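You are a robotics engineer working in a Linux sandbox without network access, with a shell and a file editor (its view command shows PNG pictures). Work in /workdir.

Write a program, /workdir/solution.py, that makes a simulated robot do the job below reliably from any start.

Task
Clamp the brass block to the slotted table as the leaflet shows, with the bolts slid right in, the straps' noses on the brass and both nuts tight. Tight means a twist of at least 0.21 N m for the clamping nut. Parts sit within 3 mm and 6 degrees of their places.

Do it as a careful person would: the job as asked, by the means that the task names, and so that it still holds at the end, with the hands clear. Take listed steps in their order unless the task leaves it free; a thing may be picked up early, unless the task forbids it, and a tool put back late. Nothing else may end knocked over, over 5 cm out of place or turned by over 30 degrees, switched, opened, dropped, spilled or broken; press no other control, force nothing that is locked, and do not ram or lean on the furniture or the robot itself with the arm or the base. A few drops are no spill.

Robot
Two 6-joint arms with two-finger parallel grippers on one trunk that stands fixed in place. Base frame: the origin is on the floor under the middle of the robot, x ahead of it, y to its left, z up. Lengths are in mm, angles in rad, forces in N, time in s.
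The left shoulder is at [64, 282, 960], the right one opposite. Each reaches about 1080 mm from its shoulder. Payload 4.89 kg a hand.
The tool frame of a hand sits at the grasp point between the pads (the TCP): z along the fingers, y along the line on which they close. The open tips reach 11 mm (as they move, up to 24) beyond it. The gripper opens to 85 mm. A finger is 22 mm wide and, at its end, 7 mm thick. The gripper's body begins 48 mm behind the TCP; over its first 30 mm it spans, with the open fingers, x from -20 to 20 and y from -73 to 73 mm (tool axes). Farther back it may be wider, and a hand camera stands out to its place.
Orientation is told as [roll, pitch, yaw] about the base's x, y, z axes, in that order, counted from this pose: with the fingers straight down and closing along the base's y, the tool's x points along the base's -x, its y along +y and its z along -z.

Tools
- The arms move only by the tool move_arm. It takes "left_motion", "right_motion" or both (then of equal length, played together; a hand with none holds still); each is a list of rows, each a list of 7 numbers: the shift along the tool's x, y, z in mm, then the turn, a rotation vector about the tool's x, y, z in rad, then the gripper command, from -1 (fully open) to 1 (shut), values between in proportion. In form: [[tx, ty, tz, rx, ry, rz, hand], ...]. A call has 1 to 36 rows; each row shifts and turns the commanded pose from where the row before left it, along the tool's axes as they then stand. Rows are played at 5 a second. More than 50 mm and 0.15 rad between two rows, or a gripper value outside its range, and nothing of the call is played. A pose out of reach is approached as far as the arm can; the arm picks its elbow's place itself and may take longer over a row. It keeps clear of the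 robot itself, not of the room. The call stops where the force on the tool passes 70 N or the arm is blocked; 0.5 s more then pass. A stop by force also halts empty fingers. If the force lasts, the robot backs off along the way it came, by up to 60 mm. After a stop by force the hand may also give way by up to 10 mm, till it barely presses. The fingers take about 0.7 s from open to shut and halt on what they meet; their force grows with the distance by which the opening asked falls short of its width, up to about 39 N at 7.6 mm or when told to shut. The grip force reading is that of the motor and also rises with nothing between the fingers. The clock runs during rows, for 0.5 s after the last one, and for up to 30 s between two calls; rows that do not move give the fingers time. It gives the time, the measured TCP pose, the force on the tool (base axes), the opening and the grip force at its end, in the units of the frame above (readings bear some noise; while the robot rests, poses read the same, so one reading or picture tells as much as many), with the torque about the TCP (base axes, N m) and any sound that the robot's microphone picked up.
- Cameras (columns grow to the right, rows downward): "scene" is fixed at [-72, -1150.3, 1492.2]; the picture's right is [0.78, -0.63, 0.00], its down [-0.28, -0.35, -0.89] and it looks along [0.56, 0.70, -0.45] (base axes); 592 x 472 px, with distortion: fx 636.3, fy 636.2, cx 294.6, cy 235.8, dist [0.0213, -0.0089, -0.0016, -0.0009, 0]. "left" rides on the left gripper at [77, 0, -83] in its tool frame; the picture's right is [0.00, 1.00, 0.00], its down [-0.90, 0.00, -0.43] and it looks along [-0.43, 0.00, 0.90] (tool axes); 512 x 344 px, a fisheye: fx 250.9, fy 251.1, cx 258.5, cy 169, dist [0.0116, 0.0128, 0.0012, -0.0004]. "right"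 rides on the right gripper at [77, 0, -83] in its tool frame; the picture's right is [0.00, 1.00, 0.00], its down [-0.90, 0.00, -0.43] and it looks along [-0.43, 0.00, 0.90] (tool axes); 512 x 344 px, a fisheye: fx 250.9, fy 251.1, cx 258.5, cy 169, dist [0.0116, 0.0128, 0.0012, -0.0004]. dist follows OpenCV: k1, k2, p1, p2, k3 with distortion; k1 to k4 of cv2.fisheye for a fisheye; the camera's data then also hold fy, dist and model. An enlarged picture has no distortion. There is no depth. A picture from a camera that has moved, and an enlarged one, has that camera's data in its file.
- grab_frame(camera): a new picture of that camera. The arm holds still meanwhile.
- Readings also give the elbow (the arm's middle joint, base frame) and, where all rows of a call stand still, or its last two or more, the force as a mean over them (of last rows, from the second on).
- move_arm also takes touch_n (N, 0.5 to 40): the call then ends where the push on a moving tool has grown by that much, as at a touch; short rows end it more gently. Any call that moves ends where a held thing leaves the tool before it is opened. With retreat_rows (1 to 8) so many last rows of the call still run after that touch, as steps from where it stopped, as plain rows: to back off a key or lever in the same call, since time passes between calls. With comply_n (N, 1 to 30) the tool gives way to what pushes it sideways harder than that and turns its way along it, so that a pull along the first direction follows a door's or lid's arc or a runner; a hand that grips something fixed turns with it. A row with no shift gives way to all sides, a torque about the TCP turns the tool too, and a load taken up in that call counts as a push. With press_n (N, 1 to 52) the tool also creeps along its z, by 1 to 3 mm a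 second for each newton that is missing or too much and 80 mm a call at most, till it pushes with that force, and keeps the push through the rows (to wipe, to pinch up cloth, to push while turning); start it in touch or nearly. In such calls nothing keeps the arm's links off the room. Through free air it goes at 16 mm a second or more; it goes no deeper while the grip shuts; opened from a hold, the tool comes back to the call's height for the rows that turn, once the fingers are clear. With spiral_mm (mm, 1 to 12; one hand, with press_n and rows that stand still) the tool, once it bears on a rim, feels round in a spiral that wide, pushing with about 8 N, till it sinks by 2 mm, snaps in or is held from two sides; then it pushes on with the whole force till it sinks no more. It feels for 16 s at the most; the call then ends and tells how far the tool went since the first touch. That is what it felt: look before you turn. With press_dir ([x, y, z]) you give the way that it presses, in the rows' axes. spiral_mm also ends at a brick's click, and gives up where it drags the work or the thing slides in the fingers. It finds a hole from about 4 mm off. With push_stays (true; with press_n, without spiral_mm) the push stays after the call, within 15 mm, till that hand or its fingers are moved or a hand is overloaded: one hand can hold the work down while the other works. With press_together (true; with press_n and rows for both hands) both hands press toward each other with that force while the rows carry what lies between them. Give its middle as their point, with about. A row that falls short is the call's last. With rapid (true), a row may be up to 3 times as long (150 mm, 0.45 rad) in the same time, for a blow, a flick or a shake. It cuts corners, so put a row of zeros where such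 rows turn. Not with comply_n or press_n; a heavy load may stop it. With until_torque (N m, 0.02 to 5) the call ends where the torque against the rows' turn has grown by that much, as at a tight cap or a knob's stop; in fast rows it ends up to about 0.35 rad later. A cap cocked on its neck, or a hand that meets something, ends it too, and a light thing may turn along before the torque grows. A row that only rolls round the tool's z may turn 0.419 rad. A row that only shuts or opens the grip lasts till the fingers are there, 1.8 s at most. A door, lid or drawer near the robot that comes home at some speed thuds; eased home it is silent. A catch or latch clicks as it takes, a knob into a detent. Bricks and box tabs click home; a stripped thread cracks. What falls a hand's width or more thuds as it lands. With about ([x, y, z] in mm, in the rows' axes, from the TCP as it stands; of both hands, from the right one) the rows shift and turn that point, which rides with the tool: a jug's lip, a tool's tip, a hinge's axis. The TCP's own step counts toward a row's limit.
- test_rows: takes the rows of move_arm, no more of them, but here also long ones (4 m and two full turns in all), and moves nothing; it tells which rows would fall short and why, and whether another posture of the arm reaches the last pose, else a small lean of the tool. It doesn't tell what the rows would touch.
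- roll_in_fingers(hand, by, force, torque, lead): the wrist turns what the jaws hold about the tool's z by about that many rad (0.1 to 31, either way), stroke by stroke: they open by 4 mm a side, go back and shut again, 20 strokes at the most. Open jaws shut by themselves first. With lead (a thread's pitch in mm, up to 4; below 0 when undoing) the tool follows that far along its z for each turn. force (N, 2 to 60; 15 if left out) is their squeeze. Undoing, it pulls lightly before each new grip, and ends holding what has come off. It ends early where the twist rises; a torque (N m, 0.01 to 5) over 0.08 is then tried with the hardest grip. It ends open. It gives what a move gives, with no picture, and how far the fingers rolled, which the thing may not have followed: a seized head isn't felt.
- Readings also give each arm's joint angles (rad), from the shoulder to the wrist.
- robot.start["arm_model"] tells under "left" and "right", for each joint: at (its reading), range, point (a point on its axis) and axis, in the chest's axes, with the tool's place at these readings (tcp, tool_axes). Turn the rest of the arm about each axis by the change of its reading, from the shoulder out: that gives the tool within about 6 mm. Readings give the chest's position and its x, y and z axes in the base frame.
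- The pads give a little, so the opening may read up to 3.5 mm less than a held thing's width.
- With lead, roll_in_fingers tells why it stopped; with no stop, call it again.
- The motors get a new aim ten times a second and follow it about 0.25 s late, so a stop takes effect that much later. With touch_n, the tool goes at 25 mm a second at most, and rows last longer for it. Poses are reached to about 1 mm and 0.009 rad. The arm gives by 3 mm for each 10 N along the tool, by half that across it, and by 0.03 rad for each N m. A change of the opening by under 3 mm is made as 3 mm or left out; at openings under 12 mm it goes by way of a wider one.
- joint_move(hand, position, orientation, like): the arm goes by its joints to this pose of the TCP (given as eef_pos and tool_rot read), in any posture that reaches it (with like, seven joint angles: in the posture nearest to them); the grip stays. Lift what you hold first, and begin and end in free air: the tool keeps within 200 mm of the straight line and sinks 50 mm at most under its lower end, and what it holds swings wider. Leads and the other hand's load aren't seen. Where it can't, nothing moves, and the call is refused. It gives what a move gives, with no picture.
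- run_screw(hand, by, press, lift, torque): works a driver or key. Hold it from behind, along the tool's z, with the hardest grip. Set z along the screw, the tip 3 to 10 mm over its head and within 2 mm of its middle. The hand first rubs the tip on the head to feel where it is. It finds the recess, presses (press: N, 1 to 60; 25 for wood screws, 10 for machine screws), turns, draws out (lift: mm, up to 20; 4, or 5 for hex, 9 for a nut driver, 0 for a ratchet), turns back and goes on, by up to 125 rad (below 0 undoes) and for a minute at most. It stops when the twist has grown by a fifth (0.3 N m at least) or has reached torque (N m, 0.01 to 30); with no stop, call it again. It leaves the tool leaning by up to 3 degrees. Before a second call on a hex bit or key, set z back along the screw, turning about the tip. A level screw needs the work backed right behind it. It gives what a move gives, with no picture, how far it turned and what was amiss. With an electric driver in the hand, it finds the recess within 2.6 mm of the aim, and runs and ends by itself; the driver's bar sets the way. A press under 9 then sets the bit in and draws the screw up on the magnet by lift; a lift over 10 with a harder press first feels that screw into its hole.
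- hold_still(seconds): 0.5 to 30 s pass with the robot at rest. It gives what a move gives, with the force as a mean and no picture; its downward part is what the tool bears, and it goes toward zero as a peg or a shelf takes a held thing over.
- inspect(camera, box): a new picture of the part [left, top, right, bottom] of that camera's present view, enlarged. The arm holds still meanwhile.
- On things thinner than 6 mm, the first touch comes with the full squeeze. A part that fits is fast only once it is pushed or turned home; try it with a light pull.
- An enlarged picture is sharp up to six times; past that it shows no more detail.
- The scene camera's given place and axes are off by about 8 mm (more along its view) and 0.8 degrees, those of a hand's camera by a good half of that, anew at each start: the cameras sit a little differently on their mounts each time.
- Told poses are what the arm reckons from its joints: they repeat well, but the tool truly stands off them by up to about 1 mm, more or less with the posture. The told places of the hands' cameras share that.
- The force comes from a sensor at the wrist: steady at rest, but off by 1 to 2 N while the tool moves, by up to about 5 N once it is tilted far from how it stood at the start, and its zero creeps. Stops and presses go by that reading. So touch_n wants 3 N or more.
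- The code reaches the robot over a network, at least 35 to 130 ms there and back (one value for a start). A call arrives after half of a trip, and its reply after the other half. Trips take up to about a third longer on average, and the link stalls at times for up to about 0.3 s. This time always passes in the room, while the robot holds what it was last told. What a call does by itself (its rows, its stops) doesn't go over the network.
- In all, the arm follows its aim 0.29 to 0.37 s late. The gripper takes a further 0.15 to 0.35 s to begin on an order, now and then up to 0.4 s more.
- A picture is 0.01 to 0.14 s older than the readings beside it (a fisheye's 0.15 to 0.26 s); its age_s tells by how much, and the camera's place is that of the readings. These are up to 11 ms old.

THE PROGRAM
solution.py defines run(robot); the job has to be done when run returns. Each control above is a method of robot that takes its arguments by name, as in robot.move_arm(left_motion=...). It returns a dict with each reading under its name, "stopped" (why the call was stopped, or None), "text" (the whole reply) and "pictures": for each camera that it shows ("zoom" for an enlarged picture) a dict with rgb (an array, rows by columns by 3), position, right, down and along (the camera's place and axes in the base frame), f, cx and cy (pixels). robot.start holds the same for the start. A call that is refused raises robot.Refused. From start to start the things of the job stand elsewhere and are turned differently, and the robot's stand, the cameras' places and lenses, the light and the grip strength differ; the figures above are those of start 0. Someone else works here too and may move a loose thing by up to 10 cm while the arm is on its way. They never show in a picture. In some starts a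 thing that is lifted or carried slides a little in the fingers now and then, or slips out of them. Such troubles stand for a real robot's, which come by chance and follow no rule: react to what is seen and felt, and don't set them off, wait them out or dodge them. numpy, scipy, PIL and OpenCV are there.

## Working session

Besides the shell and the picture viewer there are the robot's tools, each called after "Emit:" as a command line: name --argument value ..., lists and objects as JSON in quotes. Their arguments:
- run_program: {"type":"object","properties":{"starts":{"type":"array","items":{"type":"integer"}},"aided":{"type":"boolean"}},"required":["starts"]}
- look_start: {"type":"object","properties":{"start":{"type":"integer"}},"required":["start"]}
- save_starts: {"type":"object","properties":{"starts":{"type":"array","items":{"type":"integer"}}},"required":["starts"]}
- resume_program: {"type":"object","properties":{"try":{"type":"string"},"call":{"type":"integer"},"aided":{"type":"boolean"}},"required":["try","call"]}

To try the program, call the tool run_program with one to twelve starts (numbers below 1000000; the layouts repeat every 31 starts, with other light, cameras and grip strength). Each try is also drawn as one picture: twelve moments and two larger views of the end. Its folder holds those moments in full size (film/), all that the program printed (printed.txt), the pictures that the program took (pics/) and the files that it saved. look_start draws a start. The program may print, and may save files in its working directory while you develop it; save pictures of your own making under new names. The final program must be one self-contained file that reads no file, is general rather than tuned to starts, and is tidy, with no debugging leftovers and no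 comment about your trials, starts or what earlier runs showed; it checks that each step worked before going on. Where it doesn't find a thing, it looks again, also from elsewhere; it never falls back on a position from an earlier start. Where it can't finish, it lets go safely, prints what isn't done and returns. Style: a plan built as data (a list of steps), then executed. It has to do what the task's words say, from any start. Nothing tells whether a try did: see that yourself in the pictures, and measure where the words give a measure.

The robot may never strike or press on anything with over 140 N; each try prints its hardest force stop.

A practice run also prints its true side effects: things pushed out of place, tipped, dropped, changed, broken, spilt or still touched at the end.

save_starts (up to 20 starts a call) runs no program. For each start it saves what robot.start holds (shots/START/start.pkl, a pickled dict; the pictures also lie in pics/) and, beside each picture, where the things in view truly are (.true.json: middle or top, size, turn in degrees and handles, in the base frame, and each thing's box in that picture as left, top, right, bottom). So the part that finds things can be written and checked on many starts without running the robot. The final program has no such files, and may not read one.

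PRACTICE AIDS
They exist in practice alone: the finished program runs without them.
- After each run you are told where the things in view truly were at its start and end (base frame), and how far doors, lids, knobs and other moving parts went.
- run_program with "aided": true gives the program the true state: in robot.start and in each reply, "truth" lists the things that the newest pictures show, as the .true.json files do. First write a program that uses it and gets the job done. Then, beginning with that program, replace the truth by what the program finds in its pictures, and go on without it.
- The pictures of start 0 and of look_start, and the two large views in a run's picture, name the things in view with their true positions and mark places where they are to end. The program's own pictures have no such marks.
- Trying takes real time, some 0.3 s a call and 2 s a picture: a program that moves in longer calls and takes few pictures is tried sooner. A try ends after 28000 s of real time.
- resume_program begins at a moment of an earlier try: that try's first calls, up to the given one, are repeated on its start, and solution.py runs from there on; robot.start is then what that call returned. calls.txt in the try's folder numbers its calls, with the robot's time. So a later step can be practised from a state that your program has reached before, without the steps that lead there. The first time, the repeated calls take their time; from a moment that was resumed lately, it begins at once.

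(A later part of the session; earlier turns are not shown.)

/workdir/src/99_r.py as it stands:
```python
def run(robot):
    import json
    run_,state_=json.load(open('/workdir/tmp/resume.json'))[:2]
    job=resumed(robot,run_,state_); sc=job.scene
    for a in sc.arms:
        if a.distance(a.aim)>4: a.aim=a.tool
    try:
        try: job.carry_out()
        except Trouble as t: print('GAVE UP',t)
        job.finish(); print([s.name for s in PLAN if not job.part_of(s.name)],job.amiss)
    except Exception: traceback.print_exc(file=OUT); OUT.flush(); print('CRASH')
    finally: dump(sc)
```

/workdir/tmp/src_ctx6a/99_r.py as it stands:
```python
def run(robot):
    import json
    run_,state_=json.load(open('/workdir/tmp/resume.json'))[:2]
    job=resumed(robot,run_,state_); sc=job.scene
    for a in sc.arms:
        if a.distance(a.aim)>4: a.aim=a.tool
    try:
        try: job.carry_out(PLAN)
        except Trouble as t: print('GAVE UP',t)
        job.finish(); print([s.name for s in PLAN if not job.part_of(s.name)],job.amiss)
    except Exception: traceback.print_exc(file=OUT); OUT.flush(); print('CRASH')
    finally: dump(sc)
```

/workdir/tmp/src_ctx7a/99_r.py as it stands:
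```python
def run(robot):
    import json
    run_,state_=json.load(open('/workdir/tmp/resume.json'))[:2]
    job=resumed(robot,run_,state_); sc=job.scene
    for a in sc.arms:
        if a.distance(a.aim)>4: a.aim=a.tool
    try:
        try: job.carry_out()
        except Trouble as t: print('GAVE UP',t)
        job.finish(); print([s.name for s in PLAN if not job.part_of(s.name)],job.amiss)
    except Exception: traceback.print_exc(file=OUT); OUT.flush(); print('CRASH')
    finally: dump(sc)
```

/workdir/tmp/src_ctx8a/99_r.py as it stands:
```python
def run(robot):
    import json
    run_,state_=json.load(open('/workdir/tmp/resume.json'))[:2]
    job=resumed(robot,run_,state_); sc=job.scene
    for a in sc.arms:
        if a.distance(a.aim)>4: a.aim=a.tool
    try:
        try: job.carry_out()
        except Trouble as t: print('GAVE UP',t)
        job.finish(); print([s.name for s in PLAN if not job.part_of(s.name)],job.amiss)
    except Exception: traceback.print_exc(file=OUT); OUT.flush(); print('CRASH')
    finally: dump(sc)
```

Emit:
run_program --starts '[123,124,125,126,127]'

```text
start 123: the program ran to its end; ended at 1601 s after 851 calls; force stops 0; side effects: none; picture: runs/062_start123/film.png
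truly, at the start (base frame, mm): slotted table middle [787.0, -311.0, 797.0], turned 79.0 degrees; nest plate middle [886.0, 83.0, 795.0], turned 91.0 degrees; brass block middle [703.0, 188.0, 796.0], turned 35.0 degrees; slot bolt middle [785.0, 1.0, 818.0], turned -91.0 degrees; heel block middle [845.0, 0.0, 805.0], turned -91.0 degrees; strap clamp middle [752.0, 90.0, 794.0], turned 89.0 degrees; slot bolt middle [786.0, -85.0, 818.0], turned 110.0 degrees; heel block middle [854.0, -108.0, 803.0], turned -131.0 degrees; strap clamp middle [822.0, 80.0, 794.0], turned -91.0 degrees; clamping nut middle [702.0, 50.0, 795.0], turned 159.0 degrees; clamping nut middle [724.0, -64.0, 795.0], turned -91.0 degrees; clamp set board middle [787.0, 63.0, 787.0], turned -91.0 degrees; leaflet middle [800.0, -675.0, 913.0], turned -90.0 degrees; digital scale tare button middle [959.0, -380.0, 799.0], slid to -0.0 (shut 0.0, open 2.0); steel gear middle [980.0, -465.0, 789.0], turned -90.0 degrees
truly, at the end (base frame, mm): slotted table middle [787.0, -311.0, 797.0], turned 79.0 degrees; nest plate middle [787.0, -312.0, 813.0], turned 79.0 degrees; brass block middle [787.0, -312.0, 824.0], turned 79.0 degrees; slot bolt middle [777.0, -361.0, 824.0], turned -103.0 degrees; heel block middle [772.0, -392.0, 817.0], turned 79.0 degrees; strap clamp middle [777.0, -365.0, 836.0], turned -100.0 degrees; slot bolt middle [797.0, -262.0, 824.0], turned 78.0 degrees; heel block middle [803.0, -232.0, 817.0], turned -102.0 degrees; strap clamp middle [797.0, -258.0, 836.0], turned 79.0 degrees; clamping nut middle [777.0, -361.0, 847.0], turned -13.0 degrees; clamping nut middle [797.0, -262.0, 847.0], turned 131.0 degrees; tailstock handwheel middle [776.0, 612.0, 883.0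], turned to -0.0 degrees (shut 0.0, open 360.0); large screwdriver middle [794.0, 492.0, 792.0], turned -112.0 degrees; feed handwheel middle [712.0, 629.0, 815.0], turned to 0.0 degrees (shut 0.0, open 360.0); small screwdriver middle [789.0, 556.0, 786.0], turned -128.0 degrees; swarf tangle middle [730.0, 698.0, 829.0], turned -90.0 degrees
truly, parts that move: digital scale tare button slides from 0 (shut) to 2 (open) mm: -0 at the start, -0 to -0 on the way, -0 at the end; tailstock handwheel turns from 0 (shut) to 360 (open) degrees: -0 at the start, -0 to -0 on the way, -0 at the end; feed handwheel turns from 0 (shut) to 360 (open) degrees: 0 at the start, 0 to 0 on the way, 0 at the end; drill lever turns from 0 (shut) to 72 (open) degrees: -0 at the start, -0 to -0 on the way, -0 at the end; drill switch turns from 0 (shut) to 24 (open) degrees: 0 at the start, 0 to 0 on the way, 0 at the end; table clamp screw turns from 0 (shut) to 360 (open) degrees: 0 at the start, 0 to 0 on the way, 0 at the end
Trying again to lay the brass in the nest: the right arm was stopped on its way (stopped in row 30 (right hand): the held thing left the tool; the commanded pose is now the measured one).
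Trying again to lay the brass in the nest: the brass block is not where it was.
The clamping nut bears a twist of 0.37 N m.
The clamping nut bears a twist of 0.28 N m.
The brass block is clamped.

start 124: the program ran to its end; ended at 1519 s after 845 calls; force stops 0; side effects: none; picture: runs/062_start124/film.png
truly, at the start (base frame, mm): slotted table middle [800.0, -187.0, 797.0], turned -87.0 degrees; nest plate middle [797.0, 267.0, 796.0], turned 127.0 degrees; brass block middle [704.0, 296.0, 794.0], turned 180.0 degrees; slot bolt middle [807.0, 81.0, 818.0], turned -90.0 degrees; heel block middle [884.0, 136.0, 803.0], turned 81.0 degrees; strap clamp middle [772.0, 170.0, 794.0], turned 90.0 degrees; slot bolt middle [811.0, -6.0, 818.0], turned -85.0 degrees; heel block middle [866.0, 15.0, 805.0], turned -90.0 degrees; strap clamp middle [842.0, 161.0, 794.0], turned -90.0 degrees; clamping nut middle [692.0, 110.0, 786.0], turned -43.0 degrees; clamping nut middle [691.0, -42.0, 786.0], turned -28.0 degrees
truly, at the end (base frame, mm): slotted table middle [800.0, -187.0, 797.0], turned -87.0 degrees; nest plate middle [800.0, -187.0, 813.0], turned 93.0 degrees; brass block middle [800.0, -187.0, 824.0], turned -88.0 degrees; slot bolt middle [802.0, -237.0, 824.0], turned 91.0 degrees; heel block middle [804.0, -270.0, 817.0], turned -87.0 degrees; strap clamp middle [803.0, -242.0, 836.0], turned -87.0 degrees; slot bolt middle [798.0, -137.0, 824.0], turned -87.0 degrees; heel block middle [796.0, -106.0, 817.0], turned 92.0 degrees; strap clamp middle [797.0, -133.0, 836.0], turned 93.0 degrees; clamping nut middle [802.0, -237.0, 847.0], turned -174.0 degrees; clamping nut middle [798.0, -137.0, 847.0], turned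 -106.0 degrees; leaflet middle [798.0, -555.0, 913.0], turned -90.0 degrees; large screwdriver middle [794.0, 592.0, 792.0], turned -112.0 degrees
truly, parts that move: drill lever turns from 0 (shut) to 72 (open) degrees: -0 at the start, -0 to -0 on the way, -0 at the end; drill switch turns from 0 (shut) to 24 (open) degrees: 0 at the start, 0 to 0 on the way, 0 at the end; digital scale tare button slides from 0 (shut) to 2 (open) mm: -0 at the start, -0 to -0 on the way, -0 at the end; table clamp screw turns from 0 (shut) to 360 (open) degrees: 0 at the start, 0 to 0 on the way, 0 at the end
Trying again to lay the second strap on: the strap clamp is not in the fingers.
The clamping nut bears a twist of 0.27 N m.
The clamping nut bears a twist of 0.34 N m.
The brass block is clamped.

start 125: the program ran to its end; ended at 1571 s after 856 calls; force stops 0; side effects: none; picture: runs/062_start125/film.png
truly, at the start (base frame, mm): slotted table middle [830.0, -209.0, 797.0], turned 60.0 degrees; nest plate middle [917.0, 291.0, 796.0], turned 17.0 degrees; brass block middle [760.0, 257.0, 796.0], turned -61.0 degrees; slot bolt middle [836.0, 76.0, 818.0], turned -88.0 degrees; heel block middle [916.0, 122.0, 803.0], turned 118.0 degrees; strap clamp middle [798.0, 163.0, 794.0], turned 92.0 degrees; slot bolt middle [839.0, 10.0, 818.0], turned -88.0 degrees; heel block middle [877.0, -45.0, 796.0], turned 5.0 degrees; strap clamp middle [868.0, 156.0, 794.0], turned -88.0 degrees; clamping nut middle [739.0, 68.0, 792.0], turned 43.0 degrees; clamping nut middle [761.0, -33.0, 795.0], turned -21.0 degrees; clamp set board middle [834.0, 138.0, 787.0], turned -88.0 degrees
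truly, at the end (base frame, mm): slotted table middle [830.0, -209.0, 797.0], turned 60.0 degrees; nest plate middle [830.0, -209.0, 813.0], turned 60.0 degrees; brass block middle [830.0, -210.0, 824.0], turned 60.0 degrees; slot bolt middle [856.0, -166.0, 824.0], turned -122.0 degrees; heel block middle [872.0, -138.0, 817.0], turned -120.0 degrees; strap clamp middle [857.0, -162.0, 836.0], turned 60.0 degrees; slot bolt middle [804.0, -252.0, 824.0], turned -122.0 degrees; heel block middle [788.0, -281.0, 817.0], turned 59.0 degrees; strap clamp middle [802.0, -256.0, 836.0], turned -121.0 degrees; clamping nut middle [856.0, -166.0, 847.0], turned -91.0 degrees; clamping nut middle [804.0, -252.0, 847.0], turned -170.0 degrees; leaflet middle [850.0, -575.0, 913.0], turned -90.0 degrees
truly, parts that move: drill lever turns from 0 (shut) to 72 (open) degrees: -0 at the start, -0 to -0 on the way, -0 at the end; digital scale tare button slides from 0 (shut) to 2 (open) mm: -0 at the start, -0 to -0 on the way, -0 at the end; drill switch turns from 0 (shut) to 24 (open) degrees: 0 at the start, 0 to 0 on the way, 0 at the end; table clamp screw turns from 0 (shut) to 360 (open) degrees: 0 at the start, 0 to 0 on the way, 0 at the end
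The clamping nut bears a twist of 0.31 N m.
The clamping nut bears a twist of 0.27 N m.
The brass block is clamped.

start 126: the program ran to its end; ended at 1449 s after 806 calls; force stops 0; side effects: none; picture: runs/062_start126/film.png
truly, at the start (base frame, mm): slotted table middle [778.0, -314.0, 797.0], turned 93.0 degrees; nest plate middle [808.0, 129.0, 796.0], turned -95.0 degrees; brass block middle [735.0, 193.0, 795.0], turned 15.0 degrees; slot bolt middle [743.0, -45.0, 818.0], turned -95.0 degrees; heel block middle [838.0, 6.0, 803.0], turned -81.0 degrees; strap clamp middle [717.0, 46.0, 794.0], turned 85.0 degrees; slot bolt middle [737.0, -111.0, 818.0], turned -95.0 degrees; heel block middle [842.0, -131.0, 796.0], turned -44.0 degrees; strap clamp middle [785.0, 31.0, 794.0], turned -95.0 degrees; clamping nut middle [685.0, -25.0, 795.0], turned -144.0 degrees; clamping nut middle [674.0, -142.0, 795.0], turned -117.0 degrees; clamp set board middle [749.0, 16.0, 787.0], turned -95.0 degrees
truly, at the end (base frame, mm): slotted table middle [778.0, -314.0, 797.0], turned 93.0 degrees; nest plate middle [778.0, -314.0, 813.0], turned 92.0 degrees; brass block middle [778.0, -314.0, 824.0], turned -88.0 degrees; slot bolt middle [780.0, -364.0, 824.0], turned 90.0 degrees; heel block middle [781.0, -395.0, 817.0], turned 92.0 degrees; strap clamp middle [781.0, -369.0, 836.0], turned -88.0 degrees; slot bolt middle [776.0, -264.0, 824.0], turned -89.0 degrees; heel block middle [775.0, -232.0, 817.0], turned -88.0 degrees; strap clamp middle [775.0, -260.0, 836.0], turned 93.0 degrees; clamping nut middle [780.0, -364.0, 847.0], turned 48.0 degrees; clamping nut middle [776.0, -264.0, 847.0], turned 96.0 degrees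; tailstock handwheel middle [726.0, 612.0, 883.0], turned to -0.0 degrees (shut 0.0, open 360.0); large screwdriver middle [744.0, 492.0, 792.0], turned -112.0 degrees; feed handwheel middle [662.0, 629.0, 815.0], turned to 0.0 degrees (shut 0.0, open 360.0); small screwdriver middle [739.0, 556.0, 786.0], turned -128.0 degrees; leaflet middle [750.0, -675.0, 913.0], turned -90.0 degrees
truly, parts that move: tailstock handwheel turns from 0 (shut) to 360 (open) degrees: -0 at the start, -0 to -0 on the way, -0 at the end; feed handwheel turns from 0 (shut) to 360 (open) degrees: 0 at the start, 0 to 0 on the way, 0 at the end; drill lever turns from 0 (shut) to 72 (open) degrees: -0 at the start, -0 to -0 on the way, -0 at the end; drill switch turns from 0 (shut) to 24 (open) degrees: 0 at the start, 0 to 0 on the way, 0 at the end; digital scale tare button slides from 0 (shut) to 2 (open) mm: -0 at the start, -0 to -0 on the way, -0 at the end; drill quill slides from 0 (shut) to 36 (open) mm: -0 at the start, -0 to -0 on the way, -0 at the end; table clamp screw turns from 0 (shut) to 360 (open) degrees: 0 at the start, 0 to 0 on the way, 0 at the end
Trying again to lay the brass in the nest: the brass block is no longer where it was.
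Trying again to lay the brass in the nest: the brass block is not where it was.
The clamping nut bears a twist of 0.23 N m.
The clamping nut bears a twist of 0.25 N m.
The brass block is clamped.

start 127: the program ran to its end; ended at 1658 s after 899 calls; force stops 0; side effects: none; picture: runs/062_start127/film.png
truly, at the start (base frame, mm): slotted table middle [916.0, -195.0, 797.0], turned -91.0 degrees; nest plate middle [966.0, 301.0, 796.0], turned -65.0 degrees; brass block middle [807.0, 318.0, 794.0], turned -96.0 degrees; slot bolt middle [883.0, 73.0, 818.0], turned -90.0 degrees; heel block middle [922.0, 93.0, 804.0], turned 77.0 degrees; strap clamp middle [848.0, 162.0, 794.0], turned 90.0 degrees; slot bolt middle [878.0, -26.0, 818.0], turned -10.0 degrees; heel block middle [975.0, -54.0, 790.0], turned -102.0 degrees; strap clamp middle [918.0, 153.0, 794.0], turned -90.0 degrees; clamping nut middle [837.0, 54.0, 795.0], turned 140.0 degrees; clamping nut middle [825.0, -20.0, 795.0], turned 170.0 degrees
truly, at the end (base frame, mm): slotted table middle [916.0, -195.0, 797.0], turned -91.0 degrees; nest plate middle [916.0, -195.0, 813.0], turned 89.0 degrees; brass block middle [916.0, -195.0, 824.0], turned -91.0 degrees; slot bolt middle [914.0, -245.0, 824.0], turned 87.0 degrees; heel block middle [914.0, -277.0, 817.0], turned -92.0 degrees; strap clamp middle [915.0, -249.0, 836.0], turned -91.0 degrees; heel block middle [917.0, -112.0, 817.0], turned -91.0 degrees; strap clamp middle [916.0, -140.0, 836.0], turned 91.0 degrees; clamping nut middle [914.0, -245.0, 847.0], turned -16.0 degrees; clamping nut middle [917.0, -145.0, 847.0], turned 57.0 degrees
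truly, parts that move: digital scale tare button slides from 0 (shut) to 2 (open) mm: -0 at the start, -0 to -0 on the way, -0 at the end; drill switch turns from 0 (shut) to 24 (open) degrees: 0 at the start, 0 to 0 on the way, 0 at the end; drill lever turns from 0 (shut) to 72 (open) degrees: -0 at the start, -0 to -0 on the way, -0 at the end; table clamp screw turns from 0 (shut) to 360 (open) degrees: 0 at the start, 0 to 0 on the way, 0 at the end
The clamping nut bears a twist of 0.35 N m.
The clamping nut bears a twist of 0.44 N m.
The brass block is clamped.
```

View /workdir/runs/061_start120/film.png

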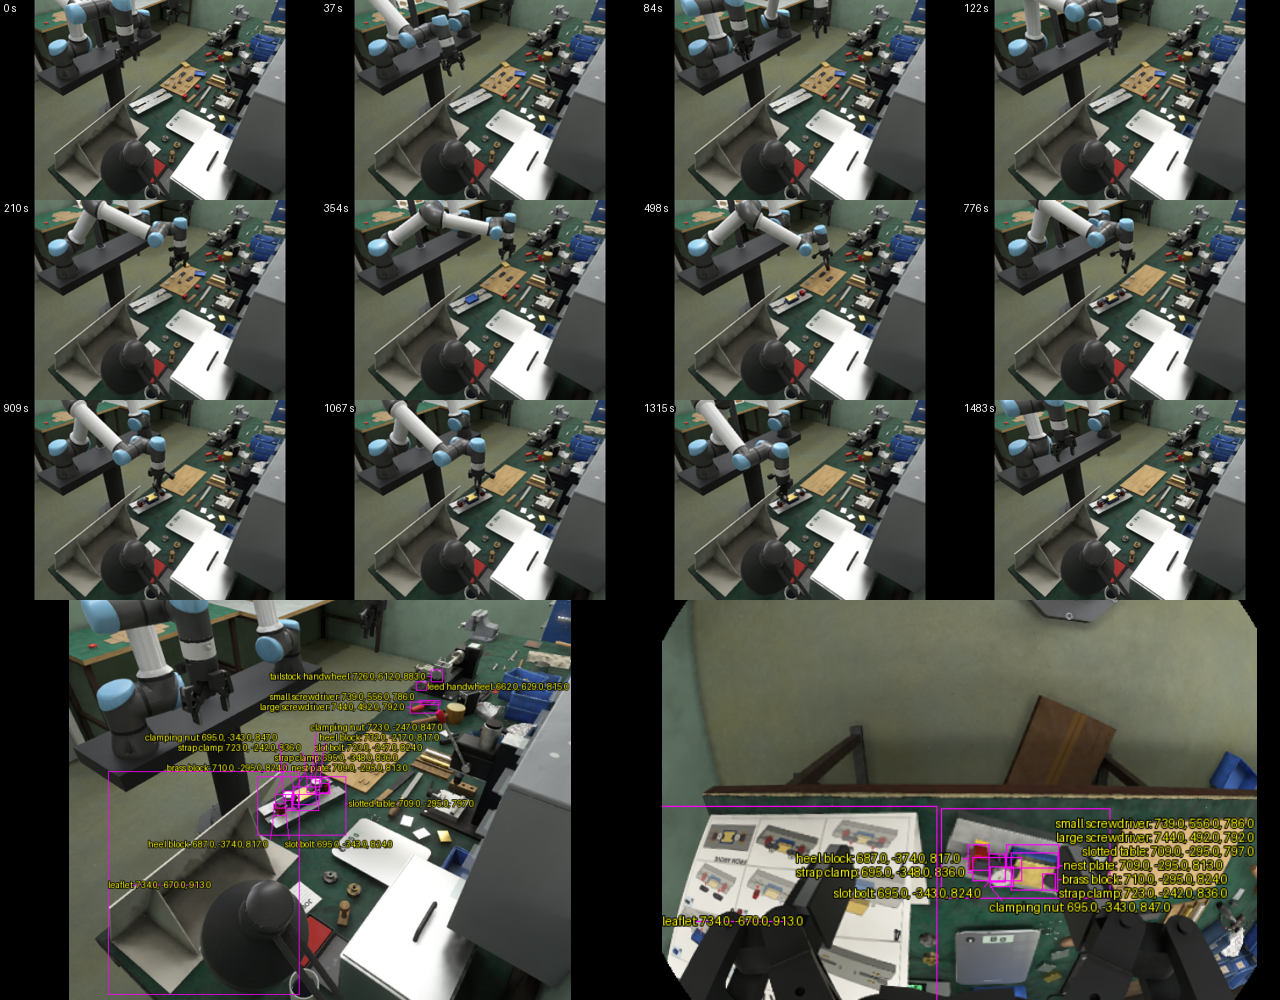

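```bash
cd /workdir && grep -n -i -B6 -A8 "left the tool" runs/061_start120/calls.txt | cut -c1-260 | head -60
```

```text
(no output)
```

View /workdir/runs/062_start127/film.png

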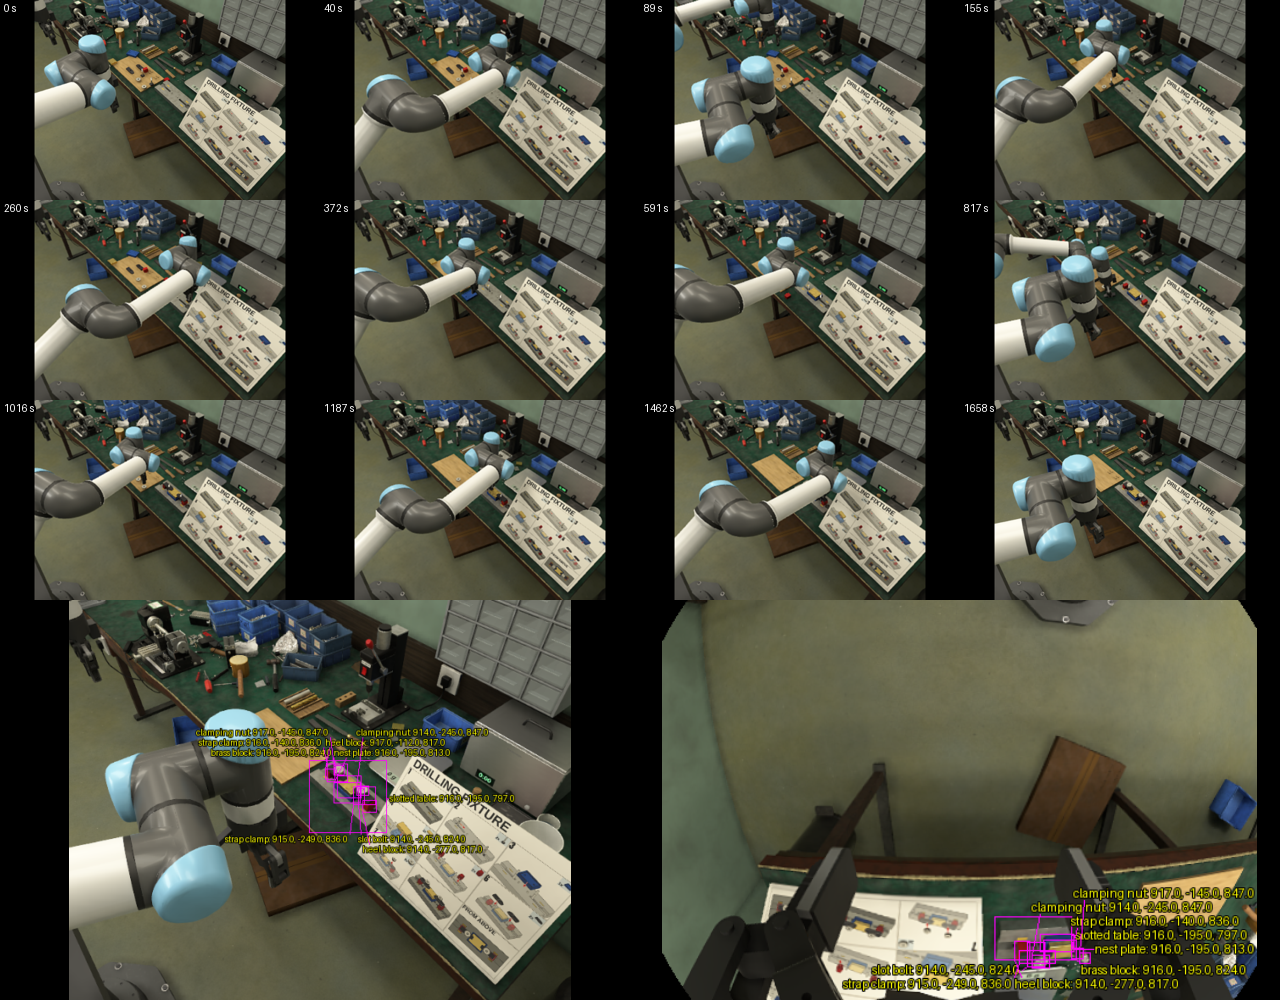

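```bash
cd /workdir && tail -5 runs/062_start127/calls.txt | cut -c1-220; echo; grep -n -i -E "open\(|truth|pickle|imwrite|\.save\(|np\.load|debug|TODO|trial|earlier run|start [0-9]+|environ" solution.py; echo ---; grep -n "print(" solution.py; echo ---; grep -n "^import\|^from" solution.py; python -m pyflakes solution.py 2>&1 | head; echo ---; sed -n '/^def run/,$p' solution.py; cat build.sh
```

```text
895 1647.5 s move_arm
896 1648.5 s hold_still
897 1648.6 s inspect
898 1656.5 s move_arm
899 1657.8 s move_arm

---
1831:            print(f"Looking again: {trouble}.")
1855:                print(f"Trying again to {step.name}: {trouble}.")
2041:        print(f"The clamping nut bears a twist of {twist:.2f} N m.")
2157:        print(f"Giving up: {trouble}.")
2161:        print(f"The hands are not parked: {trouble}.")
2163:    print("Not done: " + "; ".join(undone) + "." if undone else "The brass block is clamped.")
---
7:import copy
8:import functools
9:import itertools
10:from collections import Counter, namedtuple
12:import cv2
13:import numpy as np
14:from scipy.spatial import ConvexHull
15:from scipy.spatial.transform import Rotation
python3.13: No module named pyflakes
---
def run(robot):
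    job = Job(robot, PLAN)
    try:
        job.take_stock()
        job.carry_out()
    except SETBACKS as trouble:
        print(f"Giving up: {trouble}.")
    try:
        job.finish()
    except SETBACKS as trouble:
        print(f"The hands are not parked: {trouble}.")
    undone = [step.name for step in PLAN if not job.part_of(step.name) or step.name in job.amiss]
    print("Not done: " + "; ".join(undone) + "." if undone else "The brass block is clamped.")
#!/bin/bash
cd /workdir
cat src/[0-8]*.py > solution.py
case "$1" in
 "") ;;
 d) cat src/98_dev.py src/97_drop.txt src/99_a.py >> solution.py;;
 rd) cat src/98_dev.py src/97_drop.txt src/99_r.py >> solution.py;;
 *) cat src/98_dev.py src/99_$1.py >> solution.py;;
esac
python3 -m py_compile solution.py && wc -l solution.py
```

```bash
cd /workdir && cmp solution.py tmp/final_c.py && sed -n 880,899p runs/062_start127/calls.txt && cat > solution.py <<'EOF'
def run(robot):
    for camera in ("right", "left", "scene"):
        reply = robot.grab_frame(camera=camera)
        print(camera, [t for t in reply.get("truth", []) if "bolt" in str(t)])
EOF
```

```text
880 1621.8 s move_arm
881 1622.9 s hold_still
882 1622.9 s inspect
883 1626.5 s move_arm
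884 1627.5 s hold_still
885 1627.6 s inspect
886 1631.1 s move_arm
887 1632.2 s hold_still
888 1632.2 s inspect
889 1637.8 s move_arm
890 1638.8 s hold_still
891 1638.9 s inspect
892 1642.6 s move_arm
893 1643.7 s hold_still
894 1643.8 s inspect
895 1647.5 s move_arm
896 1648.5 s hold_still
897 1648.6 s inspect
898 1656.5 s move_arm
899 1657.8 s move_arm
```

Emit:
resume_program --try "062_start127" --call 897 --aided true

```text
start 127: the program ran to its end; ended at 1649 s after 3 calls; force stops 0; side effects: none; picture: runs/063_start127/film.png
truly, at the start (base frame, mm): slotted table middle [916.0, -195.0, 797.0], turned -91.0 degrees; nest plate middle [966.0, 301.0, 796.0], turned -65.0 degrees; brass block middle [807.0, 318.0, 794.0], turned -96.0 degrees; slot bolt middle [883.0, 73.0, 818.0], turned -90.0 degrees; heel block middle [922.0, 93.0, 804.0], turned 77.0 degrees; strap clamp middle [848.0, 162.0, 794.0], turned 90.0 degrees; slot bolt middle [878.0, -26.0, 818.0], turned -10.0 degrees; heel block middle [975.0, -54.0, 790.0], turned -102.0 degrees; strap clamp middle [918.0, 153.0, 794.0], turned -90.0 degrees; clamping nut middle [837.0, 54.0, 795.0], turned 140.0 degrees; clamping nut middle [825.0, -20.0, 795.0], turned 170.0 degrees
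truly, at the end (base frame, mm): slotted table middle [916.0, -195.0, 797.0], turned -91.0 degrees; nest plate middle [916.0, -195.0, 813.0], turned 89.0 degrees; brass block middle [916.0, -195.0, 824.0], turned -91.0 degrees; slot bolt middle [914.0, -245.0, 824.0], turned 87.0 degrees; heel block middle [914.0, -277.0, 817.0], turned -92.0 degrees; strap clamp middle [915.0, -249.0, 836.0], turned -91.0 degrees; slot bolt middle [917.0, -145.0, 824.0], turned -93.0 degrees; heel block middle [917.0, -112.0, 817.0], turned -91.0 degrees; strap clamp middle [916.0, -140.0, 836.0], turned 91.0 degrees; clamping nut middle [914.0, -245.0, 847.0], turned -16.0 degrees; clamping nut middle [917.0, -145.0, 847.0], turned 57.0 degrees; digital scale tare button middle [1059.0, -280.0, 799.0], slid to -0.0 (shut 0.0, open 2.0); steel gear middle [1080.0, -365.0, 789.0], turned -90.0 degrees; drill chip middle [1035.0, -138.0, 782.0], turned -48.0 degrees; drill chip middle [1034.0, -117.0, 782.0], turned -82.0 degrees; drill chip middle [1054.0, -117.0, 782.0], turned -79.0 degrees
truly, parts that move: drill lever turns from 0 (shut) to 72 (open) degrees: -0 at the start, -0 to -0 on the way, -0 at the end; drill switch turns from 0 (shut) to 24 (open) degrees: 0 at the start, 0 to 0 on the way, 0 at the end; table clamp screw turns from 0 (shut) to 360 (open) degrees: 0 at the start, 0 to 0 on the way, 0 at the end; digital scale tare button slides from 0 (shut) to 2 (open) mm: -0 at the start, -0 to -0 on the way, -0 at the end
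right [{'name': 'slot bolt', 'centre': [914.0, -245.0, 824.0], 'size': [22.0, 21.0, 59.0], 'yaw': 87.0, 'tilt': 0, 'foot_top_z': [795.0, 854.0]}, {'name': 'slot bolt', 'centre': [917.0, -145.0, 824.0], 'size': [22.0, 21.0, 59.0], 'yaw': -93.0, 'tilt': 0, 'foot_top_z': [795.0, 854.0]}]
left [{'name': 'slot bolt', 'centre': [914.0, -245.0, 824.0], 'size': [22.0, 21.0, 59.0], 'yaw': 87.0, 'tilt': 0, 'foot_top_z': [795.0, 854.0]}, {'name': 'slot bolt', 'centre': [917.0, -145.0, 824.0], 'size': [22.0, 21.0, 59.0], 'yaw': -93.0, 'tilt': 0, 'foot_top_z': [795.0, 854.0]}]
scene [{'name': 'slot bolt', 'centre': [914.0, -245.0, 824.0], 'size': [22.0, 21.0, 59.0], 'yaw': 87.0, 'tilt': 0, 'foot_top_z': [795.0, 854.0]}, {'name': 'slot bolt', 'centre': [917.0, -145.0, 824.0], 'size': [22.0, 21.0, 59.0], 'yaw': -93.0, 'tilt': 0, 'foot_top_z': [795.0, 854.0]}]
```

```bash
cd /workdir && cp tmp/final_c.py solution.py && cmp solution.py tmp/final_c.py && wc -l solution.py
```

```text
2163 solution.py
```

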